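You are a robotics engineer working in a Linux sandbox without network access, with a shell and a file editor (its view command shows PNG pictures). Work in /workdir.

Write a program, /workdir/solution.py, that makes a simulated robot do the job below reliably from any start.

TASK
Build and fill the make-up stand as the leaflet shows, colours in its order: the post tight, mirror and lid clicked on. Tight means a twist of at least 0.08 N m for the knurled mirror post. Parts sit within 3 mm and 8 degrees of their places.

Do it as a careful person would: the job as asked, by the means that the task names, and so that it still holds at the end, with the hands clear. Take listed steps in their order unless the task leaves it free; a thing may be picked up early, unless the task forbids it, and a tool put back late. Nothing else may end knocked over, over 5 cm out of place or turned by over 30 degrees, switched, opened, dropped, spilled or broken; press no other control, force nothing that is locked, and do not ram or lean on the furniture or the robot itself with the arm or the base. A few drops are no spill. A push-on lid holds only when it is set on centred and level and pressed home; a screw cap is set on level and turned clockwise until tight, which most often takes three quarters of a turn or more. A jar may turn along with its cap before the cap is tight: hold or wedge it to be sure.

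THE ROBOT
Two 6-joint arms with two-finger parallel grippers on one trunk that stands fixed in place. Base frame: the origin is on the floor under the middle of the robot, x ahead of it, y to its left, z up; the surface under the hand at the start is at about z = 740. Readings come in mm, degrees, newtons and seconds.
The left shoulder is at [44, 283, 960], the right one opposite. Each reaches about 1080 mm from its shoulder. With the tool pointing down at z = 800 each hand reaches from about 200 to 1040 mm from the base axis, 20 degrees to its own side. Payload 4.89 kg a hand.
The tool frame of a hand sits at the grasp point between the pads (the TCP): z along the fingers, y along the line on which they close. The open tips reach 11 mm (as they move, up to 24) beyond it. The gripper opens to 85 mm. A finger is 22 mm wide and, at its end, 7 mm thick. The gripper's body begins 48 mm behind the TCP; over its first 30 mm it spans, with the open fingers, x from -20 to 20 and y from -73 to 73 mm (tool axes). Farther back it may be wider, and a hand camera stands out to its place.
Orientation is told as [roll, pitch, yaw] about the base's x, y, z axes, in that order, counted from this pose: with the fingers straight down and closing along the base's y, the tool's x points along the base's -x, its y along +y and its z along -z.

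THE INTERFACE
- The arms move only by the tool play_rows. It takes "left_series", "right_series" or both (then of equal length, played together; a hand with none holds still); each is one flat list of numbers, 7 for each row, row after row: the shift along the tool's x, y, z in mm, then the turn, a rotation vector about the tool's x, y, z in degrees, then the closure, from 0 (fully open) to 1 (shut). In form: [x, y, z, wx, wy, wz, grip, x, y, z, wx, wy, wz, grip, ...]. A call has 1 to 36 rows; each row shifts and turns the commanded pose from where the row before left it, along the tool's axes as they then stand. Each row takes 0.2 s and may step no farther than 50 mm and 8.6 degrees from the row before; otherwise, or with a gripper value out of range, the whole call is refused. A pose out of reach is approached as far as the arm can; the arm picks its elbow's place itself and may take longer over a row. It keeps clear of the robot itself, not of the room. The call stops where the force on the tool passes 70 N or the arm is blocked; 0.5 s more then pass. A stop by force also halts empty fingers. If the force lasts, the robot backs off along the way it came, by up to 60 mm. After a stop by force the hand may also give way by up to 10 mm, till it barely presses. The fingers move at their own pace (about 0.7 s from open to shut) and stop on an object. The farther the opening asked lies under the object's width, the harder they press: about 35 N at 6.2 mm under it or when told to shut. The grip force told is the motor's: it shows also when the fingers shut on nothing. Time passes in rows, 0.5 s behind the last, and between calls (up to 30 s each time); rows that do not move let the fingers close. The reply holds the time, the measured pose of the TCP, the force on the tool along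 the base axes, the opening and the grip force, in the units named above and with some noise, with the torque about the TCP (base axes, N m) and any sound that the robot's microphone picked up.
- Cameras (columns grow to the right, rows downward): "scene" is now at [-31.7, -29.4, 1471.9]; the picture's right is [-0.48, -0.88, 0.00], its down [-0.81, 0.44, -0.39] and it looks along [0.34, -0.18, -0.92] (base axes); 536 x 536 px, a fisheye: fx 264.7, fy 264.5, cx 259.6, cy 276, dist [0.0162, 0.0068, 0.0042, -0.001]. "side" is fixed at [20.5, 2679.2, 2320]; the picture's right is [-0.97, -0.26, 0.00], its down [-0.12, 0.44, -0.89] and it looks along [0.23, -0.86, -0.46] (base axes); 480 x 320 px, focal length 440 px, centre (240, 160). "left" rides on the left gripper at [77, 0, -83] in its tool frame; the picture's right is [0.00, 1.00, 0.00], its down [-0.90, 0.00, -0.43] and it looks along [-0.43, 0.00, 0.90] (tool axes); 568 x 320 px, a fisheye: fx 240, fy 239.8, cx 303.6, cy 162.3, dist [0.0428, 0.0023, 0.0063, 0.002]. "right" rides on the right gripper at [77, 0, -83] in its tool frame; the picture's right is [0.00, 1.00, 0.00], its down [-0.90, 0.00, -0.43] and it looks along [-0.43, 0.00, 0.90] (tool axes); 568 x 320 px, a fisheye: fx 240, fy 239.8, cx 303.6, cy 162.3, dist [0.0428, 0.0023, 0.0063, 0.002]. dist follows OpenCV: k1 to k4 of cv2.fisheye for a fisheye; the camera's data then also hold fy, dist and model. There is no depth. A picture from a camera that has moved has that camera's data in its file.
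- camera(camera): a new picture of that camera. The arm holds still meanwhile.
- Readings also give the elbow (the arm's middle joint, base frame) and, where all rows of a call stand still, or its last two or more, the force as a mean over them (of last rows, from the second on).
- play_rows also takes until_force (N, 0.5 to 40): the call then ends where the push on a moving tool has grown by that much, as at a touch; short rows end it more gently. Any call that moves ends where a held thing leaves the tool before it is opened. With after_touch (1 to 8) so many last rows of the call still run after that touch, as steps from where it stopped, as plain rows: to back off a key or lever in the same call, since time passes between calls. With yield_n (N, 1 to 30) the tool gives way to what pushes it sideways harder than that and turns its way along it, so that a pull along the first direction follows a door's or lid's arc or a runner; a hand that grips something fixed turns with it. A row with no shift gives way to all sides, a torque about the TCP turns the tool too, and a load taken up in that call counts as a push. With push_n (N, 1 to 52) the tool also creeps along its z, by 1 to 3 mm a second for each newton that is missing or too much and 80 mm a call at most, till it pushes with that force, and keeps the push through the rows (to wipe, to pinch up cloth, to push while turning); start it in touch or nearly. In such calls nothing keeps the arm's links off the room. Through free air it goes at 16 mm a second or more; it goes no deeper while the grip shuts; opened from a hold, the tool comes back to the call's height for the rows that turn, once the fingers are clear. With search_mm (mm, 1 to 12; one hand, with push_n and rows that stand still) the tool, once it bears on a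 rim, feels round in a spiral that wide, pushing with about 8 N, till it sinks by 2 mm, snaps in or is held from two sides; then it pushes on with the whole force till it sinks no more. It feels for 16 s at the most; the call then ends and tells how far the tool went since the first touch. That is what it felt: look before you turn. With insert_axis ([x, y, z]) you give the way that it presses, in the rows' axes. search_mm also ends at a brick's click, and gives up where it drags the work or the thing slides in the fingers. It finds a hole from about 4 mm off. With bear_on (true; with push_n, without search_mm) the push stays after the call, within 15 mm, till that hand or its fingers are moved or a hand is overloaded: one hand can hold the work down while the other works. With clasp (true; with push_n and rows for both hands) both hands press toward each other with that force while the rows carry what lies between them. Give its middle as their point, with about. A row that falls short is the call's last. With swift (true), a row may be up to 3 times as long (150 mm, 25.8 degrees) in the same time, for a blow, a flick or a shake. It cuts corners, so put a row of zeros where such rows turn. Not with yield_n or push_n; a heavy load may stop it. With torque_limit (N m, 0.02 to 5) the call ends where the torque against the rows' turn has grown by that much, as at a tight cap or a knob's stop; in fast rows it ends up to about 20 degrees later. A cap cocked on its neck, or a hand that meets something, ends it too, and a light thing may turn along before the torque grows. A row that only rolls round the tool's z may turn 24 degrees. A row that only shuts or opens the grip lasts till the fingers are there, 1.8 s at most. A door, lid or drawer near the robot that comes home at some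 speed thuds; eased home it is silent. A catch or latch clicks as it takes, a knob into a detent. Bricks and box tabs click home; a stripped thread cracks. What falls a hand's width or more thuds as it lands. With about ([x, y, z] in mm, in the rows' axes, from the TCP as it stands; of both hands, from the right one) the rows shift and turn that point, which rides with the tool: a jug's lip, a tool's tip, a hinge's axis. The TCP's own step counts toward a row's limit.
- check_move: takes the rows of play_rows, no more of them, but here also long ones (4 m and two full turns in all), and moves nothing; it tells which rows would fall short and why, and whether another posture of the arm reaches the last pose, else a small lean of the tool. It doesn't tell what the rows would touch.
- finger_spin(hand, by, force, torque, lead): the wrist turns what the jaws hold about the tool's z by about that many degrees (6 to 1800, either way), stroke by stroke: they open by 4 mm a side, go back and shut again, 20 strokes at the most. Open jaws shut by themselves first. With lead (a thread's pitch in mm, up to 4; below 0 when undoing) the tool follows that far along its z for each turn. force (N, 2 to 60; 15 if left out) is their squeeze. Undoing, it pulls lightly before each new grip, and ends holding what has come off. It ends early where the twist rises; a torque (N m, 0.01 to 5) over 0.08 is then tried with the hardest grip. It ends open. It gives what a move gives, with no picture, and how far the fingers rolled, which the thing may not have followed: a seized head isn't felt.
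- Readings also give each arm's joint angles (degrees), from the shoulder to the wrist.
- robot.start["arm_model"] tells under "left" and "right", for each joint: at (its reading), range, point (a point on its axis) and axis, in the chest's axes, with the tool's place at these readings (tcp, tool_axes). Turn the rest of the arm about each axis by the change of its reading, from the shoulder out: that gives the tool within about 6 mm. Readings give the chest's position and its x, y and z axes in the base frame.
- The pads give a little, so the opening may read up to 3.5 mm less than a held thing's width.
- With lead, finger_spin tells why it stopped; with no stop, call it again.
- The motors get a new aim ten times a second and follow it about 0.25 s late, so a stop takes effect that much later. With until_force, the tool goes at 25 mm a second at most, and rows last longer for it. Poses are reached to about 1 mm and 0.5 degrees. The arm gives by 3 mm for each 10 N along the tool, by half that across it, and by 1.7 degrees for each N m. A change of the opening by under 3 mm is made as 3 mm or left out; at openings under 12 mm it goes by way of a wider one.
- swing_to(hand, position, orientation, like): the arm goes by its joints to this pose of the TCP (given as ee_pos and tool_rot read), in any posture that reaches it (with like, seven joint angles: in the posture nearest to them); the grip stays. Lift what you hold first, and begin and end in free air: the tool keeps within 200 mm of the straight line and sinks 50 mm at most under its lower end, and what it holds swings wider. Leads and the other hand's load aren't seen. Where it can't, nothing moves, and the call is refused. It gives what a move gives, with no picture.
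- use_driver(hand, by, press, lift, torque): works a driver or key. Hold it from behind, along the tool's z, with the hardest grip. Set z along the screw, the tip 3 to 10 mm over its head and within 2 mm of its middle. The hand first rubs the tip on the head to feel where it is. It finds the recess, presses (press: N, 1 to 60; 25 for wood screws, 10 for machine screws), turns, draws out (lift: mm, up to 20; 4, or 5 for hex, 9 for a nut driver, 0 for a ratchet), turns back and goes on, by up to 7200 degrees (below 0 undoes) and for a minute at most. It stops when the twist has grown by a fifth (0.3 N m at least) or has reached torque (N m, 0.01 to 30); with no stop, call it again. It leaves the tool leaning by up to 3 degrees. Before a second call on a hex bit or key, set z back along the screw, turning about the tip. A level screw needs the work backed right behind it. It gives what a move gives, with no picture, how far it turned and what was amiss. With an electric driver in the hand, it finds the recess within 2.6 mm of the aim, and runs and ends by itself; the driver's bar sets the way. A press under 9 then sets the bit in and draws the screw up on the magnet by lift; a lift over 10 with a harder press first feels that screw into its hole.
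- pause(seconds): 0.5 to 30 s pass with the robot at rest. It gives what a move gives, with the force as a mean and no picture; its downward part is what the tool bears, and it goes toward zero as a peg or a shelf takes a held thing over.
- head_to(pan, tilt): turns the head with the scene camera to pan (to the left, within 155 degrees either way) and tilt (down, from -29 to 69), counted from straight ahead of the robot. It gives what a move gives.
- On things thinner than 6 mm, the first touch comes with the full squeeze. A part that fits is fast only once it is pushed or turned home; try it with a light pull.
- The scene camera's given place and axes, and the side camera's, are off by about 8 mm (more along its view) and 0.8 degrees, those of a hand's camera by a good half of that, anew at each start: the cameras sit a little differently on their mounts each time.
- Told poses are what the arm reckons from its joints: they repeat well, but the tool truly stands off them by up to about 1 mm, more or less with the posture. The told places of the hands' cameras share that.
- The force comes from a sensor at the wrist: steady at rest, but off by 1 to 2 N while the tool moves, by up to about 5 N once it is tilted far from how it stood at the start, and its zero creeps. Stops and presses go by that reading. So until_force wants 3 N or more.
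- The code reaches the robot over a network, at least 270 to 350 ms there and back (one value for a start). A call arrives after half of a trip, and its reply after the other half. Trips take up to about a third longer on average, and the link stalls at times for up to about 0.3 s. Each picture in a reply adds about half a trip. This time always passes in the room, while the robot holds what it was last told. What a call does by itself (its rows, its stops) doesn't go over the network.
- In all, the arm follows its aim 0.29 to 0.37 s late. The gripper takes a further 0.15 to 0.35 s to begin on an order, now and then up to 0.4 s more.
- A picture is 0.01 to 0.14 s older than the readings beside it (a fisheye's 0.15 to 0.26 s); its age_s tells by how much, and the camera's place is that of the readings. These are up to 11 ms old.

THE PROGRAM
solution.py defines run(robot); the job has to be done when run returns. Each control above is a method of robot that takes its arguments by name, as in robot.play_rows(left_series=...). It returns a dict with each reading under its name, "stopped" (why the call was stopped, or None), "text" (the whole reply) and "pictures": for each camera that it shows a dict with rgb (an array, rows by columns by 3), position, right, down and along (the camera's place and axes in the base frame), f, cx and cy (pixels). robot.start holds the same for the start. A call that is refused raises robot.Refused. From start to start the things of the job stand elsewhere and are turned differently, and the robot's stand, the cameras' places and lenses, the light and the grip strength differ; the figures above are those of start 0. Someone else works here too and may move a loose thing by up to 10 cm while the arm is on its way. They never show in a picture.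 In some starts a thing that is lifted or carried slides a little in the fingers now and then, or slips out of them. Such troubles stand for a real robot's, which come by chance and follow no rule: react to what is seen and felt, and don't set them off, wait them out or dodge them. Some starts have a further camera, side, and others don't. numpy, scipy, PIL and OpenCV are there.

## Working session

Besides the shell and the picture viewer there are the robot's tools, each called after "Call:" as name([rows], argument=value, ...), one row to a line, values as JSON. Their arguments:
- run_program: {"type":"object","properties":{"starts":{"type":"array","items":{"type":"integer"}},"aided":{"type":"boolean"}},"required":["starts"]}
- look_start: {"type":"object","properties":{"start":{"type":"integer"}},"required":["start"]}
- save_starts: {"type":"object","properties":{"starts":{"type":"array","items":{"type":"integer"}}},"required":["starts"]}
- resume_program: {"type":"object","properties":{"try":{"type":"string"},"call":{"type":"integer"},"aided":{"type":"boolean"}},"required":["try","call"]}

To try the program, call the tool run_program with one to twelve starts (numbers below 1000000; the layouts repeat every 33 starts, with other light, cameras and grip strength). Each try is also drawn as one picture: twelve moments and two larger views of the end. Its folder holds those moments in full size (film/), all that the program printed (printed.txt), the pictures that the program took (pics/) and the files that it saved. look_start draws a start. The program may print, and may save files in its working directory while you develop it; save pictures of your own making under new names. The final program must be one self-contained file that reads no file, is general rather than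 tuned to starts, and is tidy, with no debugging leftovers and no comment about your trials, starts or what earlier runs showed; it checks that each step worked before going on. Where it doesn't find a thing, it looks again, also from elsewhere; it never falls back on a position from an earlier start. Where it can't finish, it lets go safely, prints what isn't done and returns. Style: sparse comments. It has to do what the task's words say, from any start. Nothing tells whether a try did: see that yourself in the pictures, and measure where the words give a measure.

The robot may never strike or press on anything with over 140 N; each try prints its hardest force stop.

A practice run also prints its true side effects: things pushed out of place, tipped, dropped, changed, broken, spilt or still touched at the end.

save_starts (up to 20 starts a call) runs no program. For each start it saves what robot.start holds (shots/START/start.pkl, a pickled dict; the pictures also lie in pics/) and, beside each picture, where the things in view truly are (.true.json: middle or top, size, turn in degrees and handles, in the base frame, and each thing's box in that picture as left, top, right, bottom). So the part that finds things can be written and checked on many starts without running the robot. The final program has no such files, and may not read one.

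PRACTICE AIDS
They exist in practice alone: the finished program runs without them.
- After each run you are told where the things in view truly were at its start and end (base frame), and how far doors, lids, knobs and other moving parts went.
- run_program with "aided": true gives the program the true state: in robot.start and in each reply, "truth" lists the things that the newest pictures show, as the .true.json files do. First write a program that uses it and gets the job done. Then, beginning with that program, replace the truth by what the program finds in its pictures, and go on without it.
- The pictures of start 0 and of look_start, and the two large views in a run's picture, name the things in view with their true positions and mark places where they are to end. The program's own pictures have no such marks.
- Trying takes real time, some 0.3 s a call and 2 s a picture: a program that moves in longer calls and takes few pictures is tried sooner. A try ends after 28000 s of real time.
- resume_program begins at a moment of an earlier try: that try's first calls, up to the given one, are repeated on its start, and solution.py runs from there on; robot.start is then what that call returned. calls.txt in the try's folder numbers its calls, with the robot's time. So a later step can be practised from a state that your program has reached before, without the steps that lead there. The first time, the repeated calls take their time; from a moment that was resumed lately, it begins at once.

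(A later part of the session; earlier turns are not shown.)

Call:
run_program(starts=[19,2,5,14,15,22,26,31], aided=true)

```text
start 19: the program ran to its end; ended at 245 s after 140 calls; force stops 0; side effects: none; picture: runs/007_start19/film.png
truly, at the start (base frame, mm): bamboo stand base middle [841.0, -19.0, 755.0], turned 20.0 degrees; long divider middle [942.0, 263.0, 763.0], turned -93.0 degrees; short divider middle [899.0, 305.0, 763.0], turned -93.0 degrees; short divider middle [855.0, 308.0, 763.0], turned -93.0 degrees; short divider middle [812.0, 311.0, 763.0], turned -93.0 degrees; black brush cup middle [699.0, 253.0, 783.0], turned 9.0 degrees; teal cotton pot middle [767.0, -418.0, 768.0], turned 101.0 degrees; red lipstick middle [656.0, -356.0, 776.0], turned -157.0 degrees; red nail polish middle [884.0, -244.0, 776.0], turned -80.0 degrees; orange lipstick middle [617.0, 131.0, 776.0], turned -74.0 degrees; orange nail polish middle [959.0, -306.0, 776.0], turned -84.0 degrees; pink lipstick middle [716.0, -325.0, 776.0], turned -41.0 degrees; pink nail polish middle [650.0, -252.0, 776.0], turned 39.0 degrees; purple lipstick middle [834.0, -390.0, 776.0], turned -172.0 degrees; purple nail polish middle [810.0, -237.0, 776.0], turned 11.0 degrees; knurled mirror post middle [624.0, 203.0, 751.0], turned 164.0 degrees
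truly, at the end (base frame, mm): bamboo stand base middle [718.0, -21.0, 755.0], turned -15.0 degrees; long divider middle [942.0, 263.0, 763.0], turned -93.0 degrees; short divider middle [899.0, 305.0, 763.0], turned -93.0 degrees; short divider middle [855.0, 308.0, 763.0], turned -93.0 degrees; short divider middle [812.0, 311.0, 763.0], turned -93.0 degrees; black brush cup middle [699.0, 253.0, 783.0], turned 9.0 degrees; teal cotton pot middle [767.0, -418.0, 768.0], turned 102.0 degrees; red lipstick middle [657.0, -356.0, 776.0], turned -157.0 degrees; red nail polish middle [884.0, -244.0, 776.0], turned -80.0 degrees; orange lipstick middle [617.0, 130.0, 776.0], turned -74.0 degrees; orange nail polish middle [959.0, -306.0, 776.0], turned -84.0 degrees; pink lipstick middle [716.0, -325.0, 776.0], turned -41.0 degrees; pink nail polish middle [650.0, -252.0, 776.0], turned 39.0 degrees; purple lipstick middle [833.0, -390.0, 776.0], turned -171.0 degrees; purple nail polish middle [810.0, -237.0, 776.0], turned 11.0 degrees; knurled mirror post middle [624.0, 203.0, 751.0], turned 164.0 degrees
right hand): the force on the tool changed by as much as was asked; the commanded pose now lies on the row's line, as far along as the tool got"]
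grip48.0 t 192.5 [650.0, -252.1, 809.7] [0.0, -0.1, -0.1] d [0. 0. 0.] F [-0.8, 0.0, 0.5] T [0.0, -0.11, 0.01] w 47.6 0.1  
grip0 t 203.1 [834.3, -389.6, 803.2] [0.0, -0.1, -0.1] d [ 0.3  0.4 -0.8] F [0.0, -0.3, 0.8] T [0.06, -0.03, 0.01] w 20.8 28.8  
purple lipstick up t 204.7 [834.2, -389.5, 912.6] [0.0, -0.1, -0.1] d [ 0.2  0.5 -1.4] F [-0.2, -0.2, 0.2] T [0.02, -0.03, -0.01] w 20.8 28.4  
there t 208.3 [679.6, -100.2, 912.3] [-0.1, -0.1, -0.1] d [-0.4 -0.2 -1.7] F [-0.3, 0.0, -0.2] T [0.02, -0.05, 0.0] w 20.8 28.7  
back t 211.6 [834.3, -389.7, 913.0] [0.0, -0.1, -0.1] d [ 0.3  0.3 -1. ] F [0.0, 0.0, -0.6] T [-0.01, -0.01, 0.01] w 20.8 29.1  
None t 216.6 [833.7, -389.9, 803.1] [0.0, -0.1, -0.1] d [-0.3  0.1  2.1] F [-0.2, -0.4, 0.4] T [0.05, -0.05, 0.01] w 20.8 28.6 stopped in row 9 (right hand): the force on the tool changed by as much as was asked; the commanded pose now lies on the row's line, as far along as the tool got ["stopped in row 9 (right hand): the force on the tool changed by as much as was asked; the commanded pose now lies on the row's line, as far along as the tool got"]
grip41.0 t 218.1 [833.7, -389.9, 803.1] [0.0, -0.1, -0.1] d [0. 0. 0.] F [-0.3, -0.5, 0.0] T [0.05, -0.04, 0.0] w 41.6 0.0  
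grip0 t 228.3 [809.8, -236.8, 809.4] [0.0, -0.1, -0.1] d [-0.2  0.2 -0.6] F [0.0, 0.5, 0.6] T [-0.07, -0.03, 0.01] w 16.1 28.5  
purple nail polish up t 229.8 [809.9, -236.8, 919.4] [0.0, -0.1, -0.1] d [-0.1  0.2 -0.6] F [-0.6, -0.2, -0.5] T [0.03, -0.07, -0.01] w 16.1 28.2  
there t 232.6 [680.3, -100.0, 919.4] [0.0, -0.1, -0.1] d [ 0.3  0.  -0.6] F [0.0, -0.5, 0.0] T [0.08, -0.01, 0.0] w 16.1 29.1  
back t 235.0 [809.8, -236.7, 919.6] [0.0, -0.1, -0.1] d [-0.2  0.3 -0.4] F [-0.3, 0.1, -0.2] T [-0.01, -0.05, 0.0] w 16.1 29.0  
None t 239.7 [809.9, -236.6, 809.3] [0.0, -0.1, -0.1] d [-0.1  0.4  2.3] F [-0.4, -0.9, 0.7] T [0.14, -0.07, 0.01] w 16.1 28.7 stopped in row 9 (right hand): the force on the tool changed by as much as was asked; the commanded pose now lies on the row's line, as far along as the tool got ["stopped in row 9 (right hand): the force on the tool changed by as much as was asked; the commanded pose now lies on the row's line, as far along as the tool got"]
grip48.0 t 241.5 [809.9, -236.6, 809.4] [0.0, -0.1, -0.1] d [0.  0.  0.1] F [-0.4, -1.0, 0.1] T [0.15, -0.06, 0.01] w 47.6 0.0

start 2: the program ran to its end; ended at 198 s after 115 calls; force stops 0; side effects: none; picture: runs/007_start2/film.png
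truly, at the start (base frame, mm): bamboo stand base middle [836.0, -47.0, 755.0], turned 79.0 degrees; long divider middle [984.0, 230.0, 763.0], turned -101.0 degrees; short divider middle [947.0, 278.0, 763.0], turned -101.0 degrees; short divider middle [903.0, 286.0, 763.0], turned -101.0 degrees; short divider middle [861.0, 295.0, 763.0], turned -101.0 degrees; black brush cup middle [752.0, 204.0, 783.0], turned 98.0 degrees; teal cotton pot middle [994.0, -25.0, 768.0], turned -3.0 degrees; red lipstick middle [711.0, -420.0, 776.0], turned -68.0 degrees; red nail polish middle [812.0, -320.0, 776.0], turned 124.0 degrees; orange lipstick middle [850.0, -379.0, 776.0], turned -176.0 degrees; orange nail polish middle [877.0, -499.0, 776.0], turned -47.0 degrees; pink lipstick middle [792.0, -247.0, 776.0], turned 51.0 degrees; pink nail polish middle [698.0, -88.0, 776.0], turned -26.0 degrees; purple lipstick middle [741.0, -351.0, 776.0], turned -160.0 degrees; purple nail polish middle [721.0, -295.0, 776.0], turned -13.0 degrees; knurled mirror post middle [655.0, 167.0, 751.0], turned -141.0 degrees
truly, at the end (base frame, mm): bamboo stand base middle [836.0, -47.0, 755.0], turned 79.0 degrees; long divider middle [984.0, 230.0, 763.0], turned -101.0 degrees; short divider middle [947.0, 278.0, 763.0], turned -101.0 degrees; short divider middle [903.0, 286.0, 763.0], turned -101.0 degrees; short divider middle [861.0, 295.0, 763.0], turned -101.0 degrees; black brush cup middle [752.0, 204.0, 783.0], turned 98.0 degrees; teal cotton pot middle [994.0, -25.0, 768.0], turned -3.0 degrees; red lipstick middle [711.0, -420.0, 776.0], turned -68.0 degrees; red nail polish middle [812.0, -320.0, 776.0], turned 124.0 degrees; orange lipstick middle [850.0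, -379.0, 776.0], turned -176.0 degrees; orange nail polish middle [878.0, -499.0, 776.0], turned -47.0 degrees; pink lipstick middle [792.0, -246.0, 776.0], turned 51.0 degrees; pink nail polish middle [698.0, -89.0, 776.0], turned -26.0 degrees; purple lipstick middle [742.0, -351.0, 776.0], turned -160.0 degrees; purple nail polish middle [721.0, -295.0, 776.0], turned -13.0 degrees; knurled mirror post middle [655.0, 167.0, 751.0], turned -141.0 degrees
g as the tool got ["stopped in row 9 (right hand): the force on the tool changed by as much as was asked; the commanded pose now lies on the row's line, as far along as the tool got"]
grip48.0 t 146.9 [697.7, -88.3, 809.9] [0.0, 0.1, 0.0] d [0. 0. 0.] F [0.1, -0.6, 0.3] T [0.08, 0.03, 0.02] w 47.6 0.1  
grip0 t 157.7 [741.0, -351.4, 803.8] [0.0, 0.0, 0.0] d [ 0.  -0.4 -0.2] F [0.4, -0.4, 0.8] T [0.08, 0.05, 0.01] w 20.7 35.0  
purple lipstick up t 159.2 [740.4, -351.3, 913.6] [0.0, 0.1, 0.0] d [-0.6 -0.3 -0.4] F [0.2, -0.9, -0.9] T [0.12, 0.04, 0.01] w 20.7 34.9  
there t 162.4 [678.7, -100.2, 913.6] [0.0, 0.0, 0.0] d [-1.3 -0.2 -0.4] F [0.1, -1.2, -0.9] T [0.17, 0.01, 0.0] w 20.7 35.1  
back t 165.2 [740.3, -351.4, 913.0] [0.0, 0.0, 0.0] d [-0.7 -0.4 -1. ] F [-0.2, -0.6, -0.2] T [0.07, -0.02, 0.01] w 20.7 34.5  
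None t 169.9 [741.4, -351.2, 803.9] [0.0, 0.0, 0.0] d [ 0.4 -0.2  2.9] F [0.3, -0.3, 1.1] T [0.06, 0.04, 0.01] w 20.7 34.8 stopped in row 9 (right hand): the force on the tool changed by as much as was asked; the commanded pose now lies on the row's line, as far along as the tool got ["stopped in row 9 (right hand): the force on the tool changed by as much as was asked; the commanded pose now lies on the row's line, as far along as the tool got"]
grip41.0 t 171.5 [741.4, -351.1, 803.9] [0.0, 0.0, 0.0] d [0.  0.1 0. ] F [0.0, -0.1, 0.4] T [0.02, 0.0, 0.02] w 41.2 0.2  
grip0 t 181.3 [720.7, -295.3, 810.1] [0.0, 0.0, 0.0] d [-0.3 -0.3  0.1] F [-0.2, -0.4, 0.4] T [0.03, -0.02, 0.01] w 16.0 35.1  
purple nail polish up t 182.8 [720.3, -295.4, 919.9] [0.0, 0.0, 0.0] d [-0.7 -0.4 -0.1] F [0.2, -1.0, -0.9] T [0.12, 0.05, 0.01] w 16.0 35.0  
there t 185.6 [679.2, -99.7, 920.1] [0.0, 0.0, 0.0] d [-0.8  0.3  0.1] F [0.1, -0.9, -0.1] T [0.13, 0.01, 0.0] w 16.0 34.2  
back t 188.0 [720.7, -295.4, 919.6] [0.0, 0.0, 0.0] d [-0.3 -0.4 -0.4] F [0.2, -0.1, -0.3] T [0.01, 0.03, 0.01] w 16.0 34.7  
None t 192.7 [720.5, -295.2, 810.0] [0.0, 0.0, 0.0] d [-0.5 -0.2  3. ] F [0.4, -1.0, 1.0] T [0.13, 0.03, 0.01] w 16.0 35.0 stopped in row 9 (right hand): the force on the tool changed by as much as was asked; the commanded pose now lies on the row's line, as far along as the tool got ["stopped in row 9 (right hand): the force on the tool changed by as much as was asked; the commanded pose now lies on the row's line, as far along as the tool got"]
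grip48.0 t 194.5 [720.6, -295.2, 810.0] [0.0, 0.0, 0.0] d [0.1 0.  0. ] F [-0.1, -1.0, 0.1] T [0.13, -0.01, 0.02] w 47.6 0.1

start 5: the program ran to its end; ended at 155 s after 87 calls; force stops 0; side effects: none; picture: runs/007_start5/film.png
truly, at the start (base frame, mm): bamboo stand base middle [762.0, 194.0, 755.0], turned -3.0 degrees; long divider middle [962.0, 385.0, 763.0], turned -105.0 degrees; short divider middle [928.0, 435.0, 763.0], turned -105.0 degrees; short divider middle [885.0, 446.0, 763.0], turned -105.0 degrees; short divider middle [843.0, 457.0, 763.0], turned -105.0 degrees; black brush cup middle [739.0, 360.0, 783.0], turned -16.0 degrees; teal cotton pot middle [970.0, 175.0, 768.0], turned 55.0 degrees; red lipstick middle [709.0, -226.0, 776.0], turned 146.0 degrees; red nail polish middle [946.0, -161.0, 776.0], turned -60.0 degrees; orange lipstick middle [661.0, -362.0, 776.0], turned 96.0 degrees; orange nail polish middle [822.0, -236.0, 776.0], turned -117.0 degrees; pink lipstick middle [655.0, -268.0, 776.0], turned -171.0 degrees; pink nail polish middle [815.0, -331.0, 776.0], turned 4.0 degrees; purple lipstick middle [750.0, -309.0, 776.0], turned 152.0 degrees; purple nail polish middle [956.0, -85.0, 776.0], turned 160.0 degrees; knurled mirror post middle [702.0, 5.0, 751.0], turned 131.0 degrees
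truly, at the end (base frame, mm): bamboo stand base middle [762.0, 194.0, 755.0], turned -3.0 degrees; long divider middle [962.0, 385.0, 763.0], turned -105.0 degrees; short divider middle [928.0, 435.0, 763.0], turned -105.0 degrees; short divider middle [885.0, 446.0, 763.0], turned -105.0 degrees; short divider middle [843.0, 457.0, 763.0], turned -105.0 degrees; black brush cup middle [739.0, 360.0, 783.0], turned -16.0 degrees; teal cotton pot middle [970.0, 175.0, 768.0], turned 55.0 degrees; red lipstick middle [709.0, -226.0, 776.0], turned 146.0 degrees; red nail polish middle [946.0, -161.0, 776.0], turned -60.0 degrees; orange lipstick middle [703.0, -123.0, 751.0], turned 146.0 degrees; orange nail polish middle [822.0, -236.0, 776.0], turned -117.0 degrees; pink lipstick middle [655.0, -268.0, 776.0], turned -171.0 degrees; pink nail polish middle [815.0, -330.0, 776.0], turned 4.0 degrees; purple lipstick middle [750.0, -308.0, 776.0], turned 152.0 degrees; purple nail polish middle [956.0, -85.0, 776.0], turned 160.0 degrees; knurled mirror post middle [702.0, 5.0, 751.0], turned 131.0 degrees
ool got ["stopped in row 9 (right hand): the force on the tool changed by as much as was asked; the commanded pose now lies on the row's line, as far along as the tool got"]
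grip41.0 t 102.2 [654.8, -268.1, 803.4] [0.1, 0.0, 0.0] d [0.  0.  0.1] F [-0.2, 0.0, 0.3] T [0.03, -0.01, 0.02] w 41.8 0.1  
grip0 t 112.3 [815.0, -331.3, 809.6] [0.1, 0.0, 0.0] d [ 0.  -0.3 -0.4] F [0.0, 0.1, 0.2] T [-0.03, -0.01, 0.02] w 15.8 34.1  
pink nail polish up t 113.9 [814.6, -330.8, 919.5] [0.2, 0.1, 0.0] d [-0.4  0.2 -0.5] F [-0.4, -0.2, -0.9] T [0.04, -0.04, -0.02] w 15.8 33.9  
there t 117.3 [680.4, -99.8, 920.3] [0.1, 0.0, 0.0] d [0.4 0.2 0.3] F [0.2, 0.1, -0.5] T [-0.01, 0.03, 0.01] w 15.8 33.5  
back t 120.2 [815.0, -331.0, 919.9] [0.2, 0.0, 0.0] d [ 0.   0.  -0.1] F [-0.1, 0.1, -0.1] T [-0.01, 0.0, -0.02] w 15.8 33.3  
None t 125.3 [815.6, -330.8, 809.6] [0.1, 0.0, 0.0] d [0.6 0.2 2.6] F [-0.2, -0.3, 0.9] T [0.04, -0.02, -0.01] w 15.8 34.1 stopped in row 9 (right hand): the force on the tool changed by as much as was asked; the commanded pose now lies on the row's line, as far along as the tool got ["stopped in row 9 (right hand): the force on the tool changed by as much as was asked; the commanded pose now lies on the row's line, as far along as the tool got"]
grip48.0 t 127.0 [815.6, -330.8, 809.5] [0.1, 0.0, 0.0] d [ 0.   0.  -0.1] F [-0.2, -0.3, 0.3] T [0.05, -0.01, 0.01] w 47.5 0.1  
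grip0 t 137.1 [749.1, -309.1, 803.7] [0.1, 0.0, 0.0] d [-0.9 -0.1 -0.3] F [-0.2, 0.1, -0.2] T [-0.01, -0.01, 0.01] w 20.9 33.8  
purple lipstick up t 138.8 [749.6, -309.4, 913.8] [0.1, 0.0, 0.0] d [-0.4 -0.4 -0.2] F [-0.3, 0.1, -0.4] T [-0.01, -0.03, 0.01] w 20.9 34.0  
there t 141.9 [679.3, -100.2, 914.1] [0.1, 0.0, 0.0] d [-0.7 -0.2  0.1] F [-0.1, -0.3, -0.4] T [0.08, -0.03, -0.01] w 20.9 33.2  
back t 144.6 [749.9, -309.1, 913.5] [0.2, 0.0, 0.0] d [-0.1 -0.1 -0.5] F [-0.2, 0.2, -0.4] T [-0.01, -0.02, 0.0] w 20.9 33.8  
None t 149.7 [749.2, -308.7, 803.8] [0.1, 0.0, 0.0] d [-0.8  0.3  2.8] F [0.3, 0.0, 0.9] T [0.02, 0.04, 0.02] w 20.9 34.2 stopped in row 9 (right hand): the force on the tool changed by as much as was asked; the commanded pose now lies on the row's line, as far along as the tool got ["stopped in row 9 (right hand): the force on the tool changed by as much as was asked; the commanded pose now lies on the row's line, as far along as the tool got"]
grip41.0 t 151.3 [749.2, -308.7, 803.8] [0.1, 0.0, 0.0] d [0. 0. 0.] F [0.0, -0.1, 0.3] T [0.04, 0.0, 0.0] w 41.8 0.0

start 14: the program ran to its end; ended at 217 s after 115 calls; force stops 0; side effects: none; picture: runs/007_start14/film.png
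truly, at the start (base frame, mm): bamboo stand base middle [737.0, -147.0, 755.0], turned 50.0 degrees; long divider middle [848.0, 168.0, 763.0], turned -94.0 degrees; short divider middle [806.0, 211.0, 763.0], turned -94.0 degrees; short divider middle [761.0, 214.0, 763.0], turned -94.0 degrees; short divider middle [718.0, 218.0, 763.0], turned -94.0 degrees; black brush cup middle [637.0, 138.0, 783.0], turned 78.0 degrees; teal cotton pot middle [965.0, -236.0, 768.0], turned 20.0 degrees; red lipstick middle [613.0, -431.0, 776.0], turned -27.0 degrees; red nail polish middle [685.0, -388.0, 776.0], turned 73.0 degrees; orange lipstick middle [827.0, -348.0, 776.0], turned -82.0 degrees; orange nail polish middle [806.0, -561.0, 776.0], turned -63.0 degrees; pink lipstick middle [779.0, -415.0, 776.0], turned -117.0 degrees; pink nail polish middle [950.0, -305.0, 776.0], turned -120.0 degrees; purple lipstick middle [737.0, -461.0, 776.0], turned 86.0 degrees; purple nail polish middle [911.0, -437.0, 776.0], turned 177.0 degrees; knurled mirror post middle [918.0, 75.0, 751.0], turned 178.0 degrees
truly, at the end (base frame, mm): bamboo stand base middle [737.0, -147.0, 755.0], turned 50.0 degrees; long divider middle [848.0, 168.0, 763.0], turned -94.0 degrees; short divider middle [806.0, 211.0, 763.0], turned -94.0 degrees; short divider middle [761.0, 214.0, 763.0], turned -94.0 degrees; short divider middle [718.0, 218.0, 763.0], turned -94.0 degrees; black brush cup middle [637.0, 138.0, 783.0], turned 78.0 degrees; teal cotton pot middle [965.0, -236.0, 768.0], turned 20.0 degrees; red lipstick middle [614.0, -430.0, 776.0], turned -27.0 degrees; red nail polish middle [685.0, -388.0, 776.0], turned 73.0 degrees; orange lipstick middle [827.0, -347.0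, 776.0], turned -82.0 degrees; orange nail polish middle [807.0, -561.0, 776.0], turned -63.0 degrees; pink lipstick middle [779.0, -414.0, 776.0], turned -116.0 degrees; pink nail polish middle [950.0, -305.0, 776.0], turned -120.0 degrees; purple lipstick middle [737.0, -461.0, 776.0], turned 86.0 degrees; purple nail polish middle [911.0, -437.0, 776.0], turned 177.0 degrees; knurled mirror post middle [918.0, 75.0, 751.0], turned 178.0 degrees
opped in row 9 (right hand): the force on the tool changed by as much as was asked; the commanded pose now lies on the row's line, as far along as the tool got"]
grip41.0 t 160.1 [778.7, -414.4, 803.6] [0.0, -0.1, 0.0] d [0.  0.1 0.1] F [-0.5, 0.9, 0.5] T [-0.12, -0.06, 0.01] w 41.6 0.0  
grip0 t 169.3 [737.6, -461.0, 803.2] [0.0, -0.1, 0.0] d [ 0.6  0.  -0.8] F [-0.3, 0.2, 1.2] T [-0.02, -0.06, 0.01] w 20.6 37.0  
purple lipstick up t 171.1 [738.0, -461.2, 913.6] [0.0, 0.0, 0.0] d [ 1.  -0.2 -0.4] F [-0.4, 0.6, 0.3] T [-0.1, -0.05, 0.0] w 20.6 36.1  
there t 175.1 [680.8, -99.3, 913.4] [0.0, 0.0, 0.0] d [ 0.8  0.7 -0.6] F [-0.4, 0.4, -0.4] T [-0.05, -0.06, 0.01] w 20.6 37.0  
back t 178.7 [737.9, -461.6, 913.5] [0.0, -0.1, 0.0] d [ 0.9 -0.6 -0.5] F [0.4, 0.8, 0.2] T [-0.12, 0.07, 0.02] w 20.6 36.6  
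None t 183.6 [737.4, -461.2, 803.1] [0.0, -0.1, 0.0] d [ 0.4 -0.2  2.1] F [-0.3, 0.5, 1.6] T [-0.06, -0.04, 0.01] w 20.6 37.0 stopped in row 9 (right hand): the force on the tool changed by as much as was asked; the commanded pose now lies on the row's line, as far along as the tool got ["stopped in row 9 (right hand): the force on the tool changed by as much as was asked; the commanded pose now lies on the row's line, as far along as the tool got"]
grip41.0 t 185.4 [737.4, -461.2, 803.1] [0.0, -0.1, 0.0] d [0. 0. 0.] F [-0.4, 0.4, 0.6] T [-0.07, -0.05, 0.01] w 41.6 0.1  
grip0 t 195.6 [911.5, -437.1, 809.2] [0.0, -0.1, 0.0] d [ 0.5 -0.1 -0.8] F [-0.7, 0.6, 0.2] T [-0.06, -0.1, 0.0] w 16.1 36.7  
purple nail polish up t 197.2 [911.5, -437.3, 919.1] [0.0, 0.0, 0.0] d [ 0.5 -0.3 -0.9] F [-1.2, 0.7, 0.0] T [-0.08, -0.15, -0.02] w 16.1 36.8  
there t 201.4 [680.8, -99.7, 919.4] [0.0, -0.1, 0.0] d [ 0.8  0.3 -0.6] F [-0.6, 0.6, -0.2] T [-0.08, -0.11, 0.0] w 16.1 36.9  
back t 205.2 [911.6, -437.1, 919.6] [0.0, 0.0, 0.0] d [ 0.6 -0.1 -0.4] F [-0.1, 0.8, -1.2] T [-0.11, -0.02, 0.01] w 16.1 37.2  
None t 210.3 [911.3, -437.2, 809.0] [0.0, -0.1, 0.0] d [ 0.3 -0.2  2. ] F [-0.9, 0.1, 0.8] T [-0.02, -0.15, 0.0] w 16.1 36.6 stopped in row 9 (right hand): the force on the tool changed by as much as was asked; the commanded pose now lies on the row's line, as far along as the tool got ["stopped in row 9 (right hand): the force on the tool changed by as much as was asked; the commanded pose now lies on the row's line, as far along as the tool got"]
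grip48.0 t 212.1 [911.3, -437.2, 809.1] [0.0, -0.1, 0.0] d [0.  0.  0.1] F [-1.0, 0.2, 0.5] T [-0.01, -0.15, 0.01] w 48.6 0.2

start 15: the program ran to its end; ended at 215 s after 121 calls; force stops 0; side effects: none; picture: runs/007_start15/film.png
truly, at the start (base frame, mm): bamboo stand base middle [788.0, -106.0, 755.0], turned -85.0 degrees; long divider middle [910.0, 212.0, 763.0], turned -65.0 degrees; short divider middle [853.0, 229.0, 763.0], turned -65.0 degrees; short divider middle [812.0, 210.0, 763.0], turned -65.0 degrees; short divider middle [773.0, 192.0, 763.0], turned -65.0 degrees; black brush cup middle [635.0, 0.0, 783.0], turned -68.0 degrees; teal cotton pot middle [646.0, -234.0, 768.0], turned 53.0 degrees; red lipstick middle [914.0, -358.0, 776.0], turned -170.0 degrees; red nail polish middle [893.0, -434.0, 776.0], turned -147.0 degrees; orange lipstick middle [652.0, -487.0, 776.0], turned 127.0 degrees; orange nail polish middle [723.0, -309.0, 776.0], turned 157.0 degrees; pink lipstick middle [722.0, -429.0, 776.0], turned 88.0 degrees; pink nail polish middle [658.0, -127.0, 776.0], turned -126.0 degrees; purple lipstick middle [774.0, -532.0, 776.0], turned -24.0 degrees; purple nail polish middle [964.0, -146.0, 776.0], turned 21.0 degrees; knurled mirror post middle [623.0, 90.0, 751.0], turned 145.0 degrees
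truly, at the end (base frame, mm): bamboo stand base middle [788.0, -106.0, 755.0], turned -85.0 degrees; long divider middle [910.0, 212.0, 763.0], turned -65.0 degrees; short divider middle [853.0, 229.0, 763.0], turned -65.0 degrees; short divider middle [812.0, 210.0, 763.0], turned -65.0 degrees; short divider middle [773.0, 192.0, 763.0], turned -65.0 degrees; black brush cup middle [635.0, 0.0, 783.0], turned -68.0 degrees; teal cotton pot middle [647.0, -234.0, 768.0], turned 52.0 degrees; red lipstick middle [914.0, -357.0, 776.0], turned -171.0 degrees; red nail polish middle [946.0, -407.0, 754.0], turned -56.0 degrees; orange lipstick middle [652.0, -487.0, 776.0], turned 127.0 degrees; orange nail polish middle [724.0, -309.0, 776.0], turned 157.0 degrees; pink lipstick middle [723.0, -429.0, 776.0], turned 88.0 degrees; pink nail polish middle [659.0, -127.0, 776.0], turned -126.0 degrees; purple lipstick middle [774.0, -532.0, 776.0], turned -26.0 degrees; purple nail polish middle [964.0, -146.0, 776.0], turned 21.0 degrees; knurled mirror post middle [623.0, 90.0, 751.0], turned 145.0 degrees
(right hand): the force on the tool changed by as much as was asked; the commanded pose now lies on the row's line, as far along as the tool got"]
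grip41.0 t 161.3 [721.8, -428.7, 803.6] [0.1, -0.2, -0.1] d [0. 0. 0.] F [-0.2, 0.3, 0.1] T [-0.04, -0.02, 0.02] w 41.3 0.0  
grip0 t 171.4 [657.7, -127.3, 810.6] [0.1, -0.2, -0.1] d [-0.3 -0.3  0.6] F [-0.3, 0.3, 0.1] T [-0.06, -0.06, 0.01] w 16.0 35.5  
pink nail polish up t 172.9 [658.4, -127.3, 920.1] [0.1, -0.2, -0.1] d [ 0.4 -0.3  0.1] F [-0.1, -0.1, -0.6] T [0.02, -0.03, 0.0] w 16.0 35.6  
there t 174.7 [680.0, -100.1, 919.9] [0.1, -0.2, -0.1] d [ 0.  -0.1 -0.1] F [-0.3, -0.3, -0.2] T [0.04, -0.05, 0.01] w 16.0 36.2  
back t 176.1 [658.5, -127.2, 920.9] [0.1, -0.2, -0.1] d [ 0.5 -0.2  0.9] F [0.0, 0.7, -0.4] T [-0.07, 0.0, -0.02] w 16.0 36.2  
None t 180.9 [658.5, -126.8, 810.6] [0.1, -0.2, -0.1] d [0.5 0.2 3.6] F [0.0, 0.2, 0.3] T [-0.04, -0.02, 0.0] w 16.0 35.8 stopped in row 9 (right hand): the force on the tool changed by as much as was asked; the commanded pose now lies on the row's line, as far along as the tool got ["stopped in row 9 (right hand): the force on the tool changed by as much as was asked; the commanded pose now lies on the row's line, as far along as the tool got"]
grip48.0 t 182.6 [658.5, -126.8, 810.7] [0.1, -0.2, -0.1] d [0.  0.  0.1] F [-0.2, 0.2, 0.1] T [-0.02, -0.02, 0.0] w 48.3 0.0  
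grip0 t 195.2 [774.3, -532.1, 803.2] [0.1, -0.2, -0.1] d [ 0.3 -0.1 -0.8] F [-0.2, 0.3, 0.2] T [-0.03, -0.03, 0.01] w 20.8 35.9  
purple lipstick up t 196.7 [774.1, -532.0, 912.8] [0.1, -0.1, -0.1] d [ 0.1  0.  -1.2] F [-0.1, 0.2, -0.6] T [-0.02, -0.04, -0.01] w 20.8 35.9  
there t 201.2 [680.2, -99.8, 913.5] [0.1, -0.2, -0.1] d [ 0.2  0.2 -0.5] F [-0.3, 0.1, -0.2] T [-0.01, -0.06, -0.01] w 20.8 35.9  
back t 205.1 [774.8, -531.9, 912.5] [0.1, -0.1, -0.1] d [ 0.8  0.1 -1.5] F [-0.2, 0.4, -0.2] T [-0.07, -0.02, 0.01] w 20.8 35.5  
None t 209.7 [774.7, -531.8, 804.3] [0.1, -0.2, -0.1] d [0.7 0.2 3.3] F [-0.2, 0.3, 0.7] T [-0.05, -0.05, -0.01] w 20.8 35.6 stopped in row 9 (right hand): the force on the tool changed by as much as was asked; the commanded pose now lies on the row's line, as far along as the tool got ["stopped in row 9 (right hand): the force on the tool changed by as much as was asked; the commanded pose now lies on the row's line, as far along as the tool got"]
grip41.0 t 211.2 [774.7, -531.8, 804.3] [0.1, -0.2, -0.1] d [0. 0. 0.] F [-0.3, 0.4, 0.3] T [-0.05, -0.04, -0.01] w 41.6 0.1

start 22: the program ran to its end; ended at 214 s after 129 calls; force stops 0; side effects: none; picture: runs/007_start22/film.png
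truly, at the start (base frame, mm): bamboo stand base middle [820.0, 99.0, 755.0], turned -89.0 degrees; long divider middle [879.0, 403.0, 763.0], turned -97.0 degrees; short divider middle [839.0, 448.0, 763.0], turned -97.0 degrees; short divider middle [794.0, 453.0, 763.0], turned -97.0 degrees; short divider middle [752.0, 458.0, 763.0], turned -97.0 degrees; black brush cup middle [626.0, 374.0, 783.0], turned 164.0 degrees; teal cotton pot middle [885.0, -178.0, 768.0], turned 86.0 degrees; red lipstick middle [809.0, -264.0, 776.0], turned -1.0 degrees; red nail polish middle [674.0, -67.0, 776.0], turned 71.0 degrees; orange lipstick middle [684.0, -158.0, 776.0], turned -124.0 degrees; orange nail polish middle [655.0, 10.0, 776.0], turned 31.0 degrees; pink lipstick middle [762.0, -209.0, 776.0], turned -42.0 degrees; pink nail polish middle [601.0, -195.0, 776.0], turned -137.0 degrees; purple lipstick middle [624.0, 132.0, 776.0], turned 179.0 degrees; purple nail polish middle [704.0, -370.0, 776.0], turned -35.0 degrees; knurled mirror post middle [676.0, 219.0, 751.0], turned -78.0 degrees
truly, at the end (base frame, mm): bamboo stand base middle [820.0, 99.0, 755.0], turned -89.0 degrees; long divider middle [879.0, 403.0, 763.0], turned -97.0 degrees; short divider middle [839.0, 448.0, 763.0], turned -97.0 degrees; short divider middle [794.0, 453.0, 763.0], turned -97.0 degrees; short divider middle [752.0, 458.0, 763.0], turned -97.0 degrees; black brush cup middle [626.0, 374.0, 783.0], turned 164.0 degrees; teal cotton pot middle [850.0, -162.0, 768.0], turned 68.0 degrees; red lipstick middle [809.0, -264.0, 776.0], turned -1.0 degrees; red nail polish middle [673.0, -67.0, 776.0], turned 71.0 degrees; orange lipstick middle [684.0, -158.0,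 776.0], turned -124.0 degrees; orange nail polish middle [654.0, 10.0, 776.0], turned 31.0 degrees; pink lipstick middle [763.0, -209.0, 776.0], turned -42.0 degrees; pink nail polish middle [601.0, -195.0, 776.0], turned -138.0 degrees; purple lipstick middle [625.0, 132.0, 776.0], turned 179.0 degrees; purple nail polish middle [706.0, -370.0, 776.0], turned -35.0 degrees; knurled mirror post middle [676.0, 219.0, 751.0], turned -78.0 degrees
 ["stopped in row 9 (right hand): the force on the tool changed by as much as was asked; the commanded pose now lies on the row's line, as far along as the tool got"]
grip48.0 t 160.7 [600.6, -195.0, 809.7] [0.0, -0.6, -0.1] d [0. 0. 0.] F [0.4, 0.6, 0.5] T [-0.08, 0.06, 0.03] w 47.6 0.0  
grip0 t 171.0 [624.0, 132.0, 804.4] [0.0, -0.6, -0.1] d [0.  0.  0.4] F [-0.2, 0.3, 0.8] T [-0.05, -0.02, 0.04] w 20.7 36.1  
purple lipstick up t 172.6 [624.1, 131.8, 913.8] [0.0, -0.5, -0.1] d [ 0.1 -0.2 -0.2] F [-0.3, 0.6, -0.2] T [-0.09, -0.05, 0.02] w 20.7 35.7  
there t 175.7 [680.4, -100.2, 914.0] [0.0, -0.6, -0.1] d [ 0.4 -0.2  0. ] F [-0.1, 0.5, 0.4] T [-0.07, 0.0, 0.02] w 20.7 35.6  
back t 178.2 [624.1, 131.6, 913.7] [0.0, -0.6, -0.1] d [ 0.1 -0.4 -0.3] F [0.0, -0.2, 0.1] T [0.03, -0.01, 0.02] w 20.7 35.7  
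None t 183.0 [624.2, 132.0, 804.4] [0.0, -0.6, -0.1] d [0.2 0.  3.4] F [0.3, 0.4, 0.8] T [-0.06, 0.05, 0.02] w 20.7 35.7 stopped in row 9 (right hand): the force on the tool changed by as much as was asked; the commanded pose now lies on the row's line, as far along as the tool got ["stopped in row 9 (right hand): the force on the tool changed by as much as was asked; the commanded pose now lies on the row's line, as far along as the tool got"]
grip41.0 t 184.5 [624.2, 132.1, 804.4] [0.0, -0.6, -0.1] d [0.  0.1 0. ] F [0.3, 0.4, 0.7] T [-0.07, 0.04, 0.02] w 41.1 0.1  
grip0 t 196.2 [703.7, -370.7, 809.0] [0.0, -0.6, -0.1] d [-0.3 -0.7 -1. ] F [0.2, 0.0, 0.1] T [-0.02, 0.05, 0.04] w 16.0 36.1  
purple nail polish up t 197.8 [704.4, -370.4, 919.6] [0.0, -0.5, -0.1] d [ 0.4 -0.4 -0.4] F [0.1, 1.1, -0.1] T [-0.17, 0.03, 0.01] w 16.0 35.3  
there t 201.2 [680.5, -100.1, 918.7] [0.0, -0.6, -0.1] d [ 0.5 -0.1 -1.3] F [0.1, 0.7, 0.2] T [-0.1, 0.02, 0.02] w 16.0 36.1  
back t 204.1 [704.2, -370.9, 919.2] [0.0, -0.6, -0.1] d [ 0.2 -0.9 -0.8] F [-0.2, 0.8, -0.3] T [-0.13, -0.02, 0.02] w 16.0 35.6  
None t 209.0 [704.9, -370.4, 808.8] [0.0, -0.6, -0.1] d [ 0.9 -0.4  1.8] F [-0.1, 0.4, 1.1] T [-0.09, -0.01, 0.02] w 16.0 35.5 stopped in row 9 (right hand): the force on the tool changed by as much as was asked; the commanded pose now lies on the row's line, as far along as the tool got ["stopped in row 9 (right hand): the force on the tool changed by as much as was asked; the commanded pose now lies on the row's line, as far along as the tool got"]
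grip48.0 t 210.6 [704.9, -370.4, 808.8] [0.0, -0.6, -0.1] d [0. 0. 0.] F [-0.1, 0.6, 0.5] T [-0.1, -0.01, 0.02] w 48.8 0.0

start 26: the program ran to its end; ended at 178 s after 101 calls; force stops 0; side effects: none; picture: runs/007_start26/film.png
truly, at the start (base frame, mm): bamboo stand base middle [830.0, 46.0, 755.0], turned 87.0 degrees; long divider middle [898.0, 339.0, 763.0], turned -111.0 degrees; short divider middle [871.0, 392.0, 763.0], turned -111.0 degrees; short divider middle [829.0, 408.0, 763.0], turned -111.0 degrees; short divider middle [788.0, 424.0, 763.0], turned -111.0 degrees; black brush cup middle [633.0, 280.0, 783.0], turned 89.0 degrees; teal cotton pot middle [688.0, -236.0, 768.0], turned 97.0 degrees; red lipstick middle [825.0, -397.0, 776.0], turned 46.0 degrees; red nail polish middle [867.0, -210.0, 776.0], turned 80.0 degrees; orange lipstick middle [952.0, -53.0, 776.0], turned -160.0 degrees; orange nail polish middle [777.0, -215.0, 776.0], turned 107.0 degrees; pink lipstick middle [1034.0, -194.0, 776.0], turned -56.0 degrees; pink nail polish middle [858.0, -300.0, 776.0], turned -56.0 degrees; purple lipstick middle [620.0, -190.0, 776.0], turned -136.0 degrees; purple nail polish middle [934.0, -244.0, 776.0], turned 93.0 degrees; knurled mirror post middle [682.0, 31.0, 751.0], turned -81.0 degrees
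truly, at the end (base frame, mm): bamboo stand base middle [830.0, 46.0, 755.0], turned 87.0 degrees; long divider middle [898.0, 339.0, 763.0], turned -111.0 degrees; short divider middle [871.0, 392.0, 763.0], turned -111.0 degrees; short divider middle [829.0, 408.0, 763.0], turned -111.0 degrees; short divider middle [788.0, 424.0, 763.0], turned -111.0 degrees; black brush cup middle [633.0, 280.0, 783.0], turned 89.0 degrees; teal cotton pot middle [688.0, -236.0, 768.0], turned 97.0 degrees; red lipstick middle [825.0, -397.0, 776.0], turned 46.0 degrees; red nail polish middle [867.0, -209.0, 776.0], turned 80.0 degrees; orange lipstick middle [952.0, -53.0, 776.0], turned -160.0 degrees; orange nail polish middle [777.0, -215.0, 776.0], turned 107.0 degrees; pink lipstick middle [1034.0, -194.0, 776.0], turned -56.0 degrees; pink nail polish middle [858.0, -300.0, 776.0], turned -56.0 degrees; purple lipstick middle [620.0, -190.0, 776.0], turned -136.0 degrees; purple nail polish middle [934.0, -243.0, 776.0], turned 93.0 degrees; knurled mirror post middle [682.0, 31.0, 751.0], turned -81.0 degrees
l got ["stopped in row 9 (right hand): the force on the tool changed by as much as was asked; the commanded pose now lies on the row's line, as far along as the tool got"]
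grip48.0 t 125.4 [857.6, -300.5, 809.7] [0.0, 0.0, -0.1] d [0. 0. 0.] F [0.0, 0.1, -0.2] T [-0.03, 0.0, 0.02] w 48.7 0.0  
grip0 t 135.3 [619.6, -189.8, 804.0] [0.0, 0.0, -0.1] d [-0.4  0.2  0. ] F [-0.3, 0.6, 0.2] T [-0.07, -0.03, 0.01] w 20.9 33.6  
purple lipstick up t 136.9 [619.7, -189.8, 914.0] [0.0, 0.1, -0.1] d [-0.3  0.2  0. ] F [-0.1, 0.1, -0.8] T [-0.03, -0.02, 0.0] w 20.9 33.7  
there t 139.2 [679.3, -99.6, 913.7] [-0.1, 0.1, -0.1] d [-0.7  0.4 -0.3] F [-0.2, 0.4, -0.8] T [-0.07, -0.02, 0.02] w 20.9 33.8  
back t 141.0 [620.2, -190.1, 913.9] [0.0, 0.0, -0.1] d [ 0.2 -0.1 -0.1] F [-0.2, 0.3, -0.3] T [-0.06, -0.02, 0.01] w 20.9 33.8  
None t 145.8 [619.7, -190.2, 803.9] [0.0, 0.0, -0.1] d [-0.3 -0.2  2.9] F [0.1, 0.2, 0.7] T [-0.03, 0.0, 0.02] w 20.9 33.9 stopped in row 9 (right hand): the force on the tool changed by as much as was asked; the commanded pose now lies on the row's line, as far along as the tool got ["stopped in row 9 (right hand): the force on the tool changed by as much as was asked; the commanded pose now lies on the row's line, as far along as the tool got"]
grip41.0 t 147.4 [619.7, -190.2, 803.9] [0.0, 0.0, -0.1] d [0. 0. 0.] F [-0.3, 0.0, -0.2] T [-0.02, -0.03, 0.02] w 41.5 0.3  
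grip0 t 158.4 [933.9, -243.8, 809.4] [0.0, 0.0, -0.1] d [-0.1  0.2 -0.6] F [0.2, 0.9, -0.1] T [-0.13, 0.04, 0.02] w 16.1 34.0  
purple nail polish up t 160.0 [933.5, -244.2, 919.6] [0.0, 0.1, -0.1] d [-0.5 -0.2 -0.4] F [0.0, 0.0, -1.1] T [-0.02, 0.0, 0.01] w 16.1 33.8  
there t 163.5 [679.6, -99.5, 919.5] [0.0, 0.0, -0.1] d [-0.4  0.5 -0.5] F [0.3, 0.3, -0.6] T [-0.05, 0.04, 0.02] w 16.1 33.9  
back t 166.5 [934.5, -243.8, 920.2] [0.0, 0.0, -0.1] d [0.5 0.2 0.2] F [0.2, 0.5, -0.6] T [-0.08, 0.02, 0.01] w 16.1 33.5  
None t 171.6 [934.2, -243.8, 809.6] [0.0, 0.0, -0.1] d [0.2 0.2 2.6] F [-0.1, 0.4, 0.8] T [-0.04, -0.01, 0.01] w 16.1 34.0 stopped in row 9 (right hand): the force on the tool changed by as much as was asked; the commanded pose now lies on the row's line, as far along as the tool got ["stopped in row 9 (right hand): the force on the tool changed by as much as was asked; the commanded pose now lies on the row's line, as far along as the tool got"]
grip48.0 t 173.4 [934.2, -243.8, 809.6] [0.0, 0.0, -0.1] d [0. 0. 0.] F [-0.2, 0.2, 0.1] T [-0.05, -0.03, 0.01] w 48.5 0.1

start 31: the program ran to its end; ended at 150 s after 87 calls; force stops 0; side effects: none; picture: runs/007_start31/film.png
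truly, at the start (base frame, mm): bamboo stand base middle [744.0, 66.0, 755.0], turned 7.0 degrees; long divider middle [909.0, 330.0, 763.0], turned -87.0 degrees; short divider middle [862.0, 368.0, 763.0], turned -87.0 degrees; short divider middle [817.0, 366.0, 763.0], turned -87.0 degrees; short divider middle [774.0, 363.0, 763.0], turned -87.0 degrees; black brush cup middle [752.0, 465.0, 783.0], turned -17.0 degrees; teal cotton pot middle [965.0, 104.0, 768.0], turned 1.0 degrees; red lipstick middle [696.0, -386.0, 776.0], turned -4.0 degrees; red nail polish middle [948.0, -7.0, 776.0], turned -64.0 degrees; orange lipstick middle [605.0, 220.0, 776.0], turned -83.0 degrees; orange nail polish middle [824.0, -71.0, 776.0], turned 144.0 degrees; pink lipstick middle [657.0, -238.0, 776.0], turned -153.0 degrees; pink nail polish middle [695.0, -304.0, 776.0], turned -180.0 degrees; purple lipstick middle [791.0, -190.0, 776.0], turned 94.0 degrees; purple nail polish middle [680.0, -115.0, 776.0], turned -135.0 degrees; knurled mirror post middle [671.0, 260.0, 752.0], turned 163.0 degrees
truly, at the end (base frame, mm): bamboo stand base middle [744.0, 66.0, 755.0], turned 7.0 degrees; long divider middle [909.0, 330.0, 763.0], turned -87.0 degrees; short divider middle [862.0, 368.0, 763.0], turned -87.0 degrees; short divider middle [817.0, 366.0, 763.0], turned -87.0 degrees; short divider middle [774.0, 363.0, 763.0], turned -87.0 degrees; black brush cup middle [752.0, 465.0, 783.0], turned -17.0 degrees; teal cotton pot middle [965.0, 104.0, 768.0], turned 1.0 degrees; red lipstick middle [695.0, -385.0, 776.0], turned -4.0 degrees; red nail polish middle [948.0, -7.0, 776.0], turned -64.0 degrees; orange lipstick middle [605.0, 220.0, 776.0],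 turned -83.0 degrees; orange nail polish middle [824.0, -71.0, 776.0], turned 144.0 degrees; pink lipstick middle [658.0, -238.0, 776.0], turned -153.0 degrees; pink nail polish middle [695.0, -304.0, 776.0], turned -180.0 degrees; purple lipstick middle [791.0, -189.0, 776.0], turned 97.0 degrees; purple nail polish middle [680.0, -115.0, 776.0], turned -135.0 degrees; knurled mirror post middle [671.0, 260.0, 752.0], turned 163.0 degrees
w 9 (right hand): the force on the tool changed by as much as was asked; the commanded pose now lies on the row's line, as far along as the tool got"]
grip48.0 t 99.7 [695.9, -303.6, 810.2] [0.0, -0.1, -0.2] d [0.  0.1 0. ] F [0.0, 0.3, 0.4] T [-0.06, 0.0, 0.02] w 49.0 0.0  
grip0 t 111.0 [790.2, -189.4, 804.1] [0.0, -0.1, -0.2] d [-0.8  0.6  0.1] F [0.1, -0.2, 0.5] T [0.02, 0.01, 0.02] w 20.7 37.1  
purple lipstick up t 112.8 [790.2, -190.2, 914.3] [0.0, -0.1, -0.2] d [-0.8 -0.2  0.3] F [0.3, -0.7, -0.6] T [0.1, 0.05, 0.0] w 20.7 36.6  
there t 115.4 [679.0, -100.4, 913.9] [0.0, -0.1, -0.2] d [-1.  -0.4 -0.1] F [0.1, 0.5, -0.8] T [-0.07, 0.01, 0.01] w 20.7 37.2  
back t 117.3 [790.8, -189.3, 913.8] [0.0, -0.1, -0.2] d [-0.2  0.7 -0.2] F [-0.1, -0.1, -1.0] T [0.0, -0.01, 0.01] w 20.7 36.6  
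None t 122.3 [790.5, -189.5, 804.4] [0.0, -0.1, -0.2] d [-0.5  0.5  3.4] F [0.2, 0.5, 0.6] T [-0.06, 0.02, 0.02] w 20.7 36.9 stopped in row 9 (right hand): the force on the tool changed by as much as was asked; the commanded pose now lies on the row's line, as far along as the tool got ["stopped in row 9 (right hand): the force on the tool changed by as much as was asked; the commanded pose now lies on the row's line, as far along as the tool got"]
grip41.0 t 124.1 [790.5, -189.5, 804.5] [0.0, -0.1, -0.2] d [0.  0.  0.1] F [0.1, 0.5, 0.3] T [-0.08, 0.0, 0.02] w 41.5 0.0  
grip0 t 134.5 [680.0, -115.7, 810.0] [0.0, -0.1, -0.2] d [ 0.  -0.7  0. ] F [0.1, 0.3, 0.3] T [-0.07, 0.01, 0.01] w 16.0 37.0  
purple nail polish up t 136.1 [679.9, -115.7, 920.1] [0.0, -0.1, -0.2] d [-0.1 -0.7  0.1] F [-0.3, 0.4, -0.6] T [-0.07, -0.04, 0.0] w 16.0 37.2  
there t 137.9 [680.0, -100.9, 919.4] [0.0, 0.0, -0.2] d [ 0.  -0.9 -0.6] F [-0.3, -0.4, -1.2] T [0.07, -0.05, 0.02] w 16.0 36.7  
back t 139.2 [680.0, -115.7, 919.7] [0.0, -0.1, -0.2] d [ 0.  -0.7 -0.3] F [0.2, 0.3, -0.3] T [-0.04, 0.04, 0.01] w 16.0 36.9  
None t 144.1 [680.1, -115.6, 810.0] [0.0, -0.1, -0.2] d [ 0.1 -0.6  3. ] F [-0.3, 0.2, 0.5] T [-0.01, -0.06, 0.0] w 16.0 36.6 stopped in row 9 (right hand): the force on the tool changed by as much as was asked; the commanded pose now lies on the row's line, as far along as the tool got ["stopped in row 9 (right hand): the force on the tool changed by as much as was asked; the commanded pose now lies on the row's line, as far along as the tool got"]
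grip48.0 t 145.9 [680.1, -115.7, 810.0] [0.0, -0.1, -0.2] d [ 0.  -0.1  0. ] F [-0.1, 0.1, -0.2] T [-0.02, -0.01, 0.01] w 49.0 0.0
```

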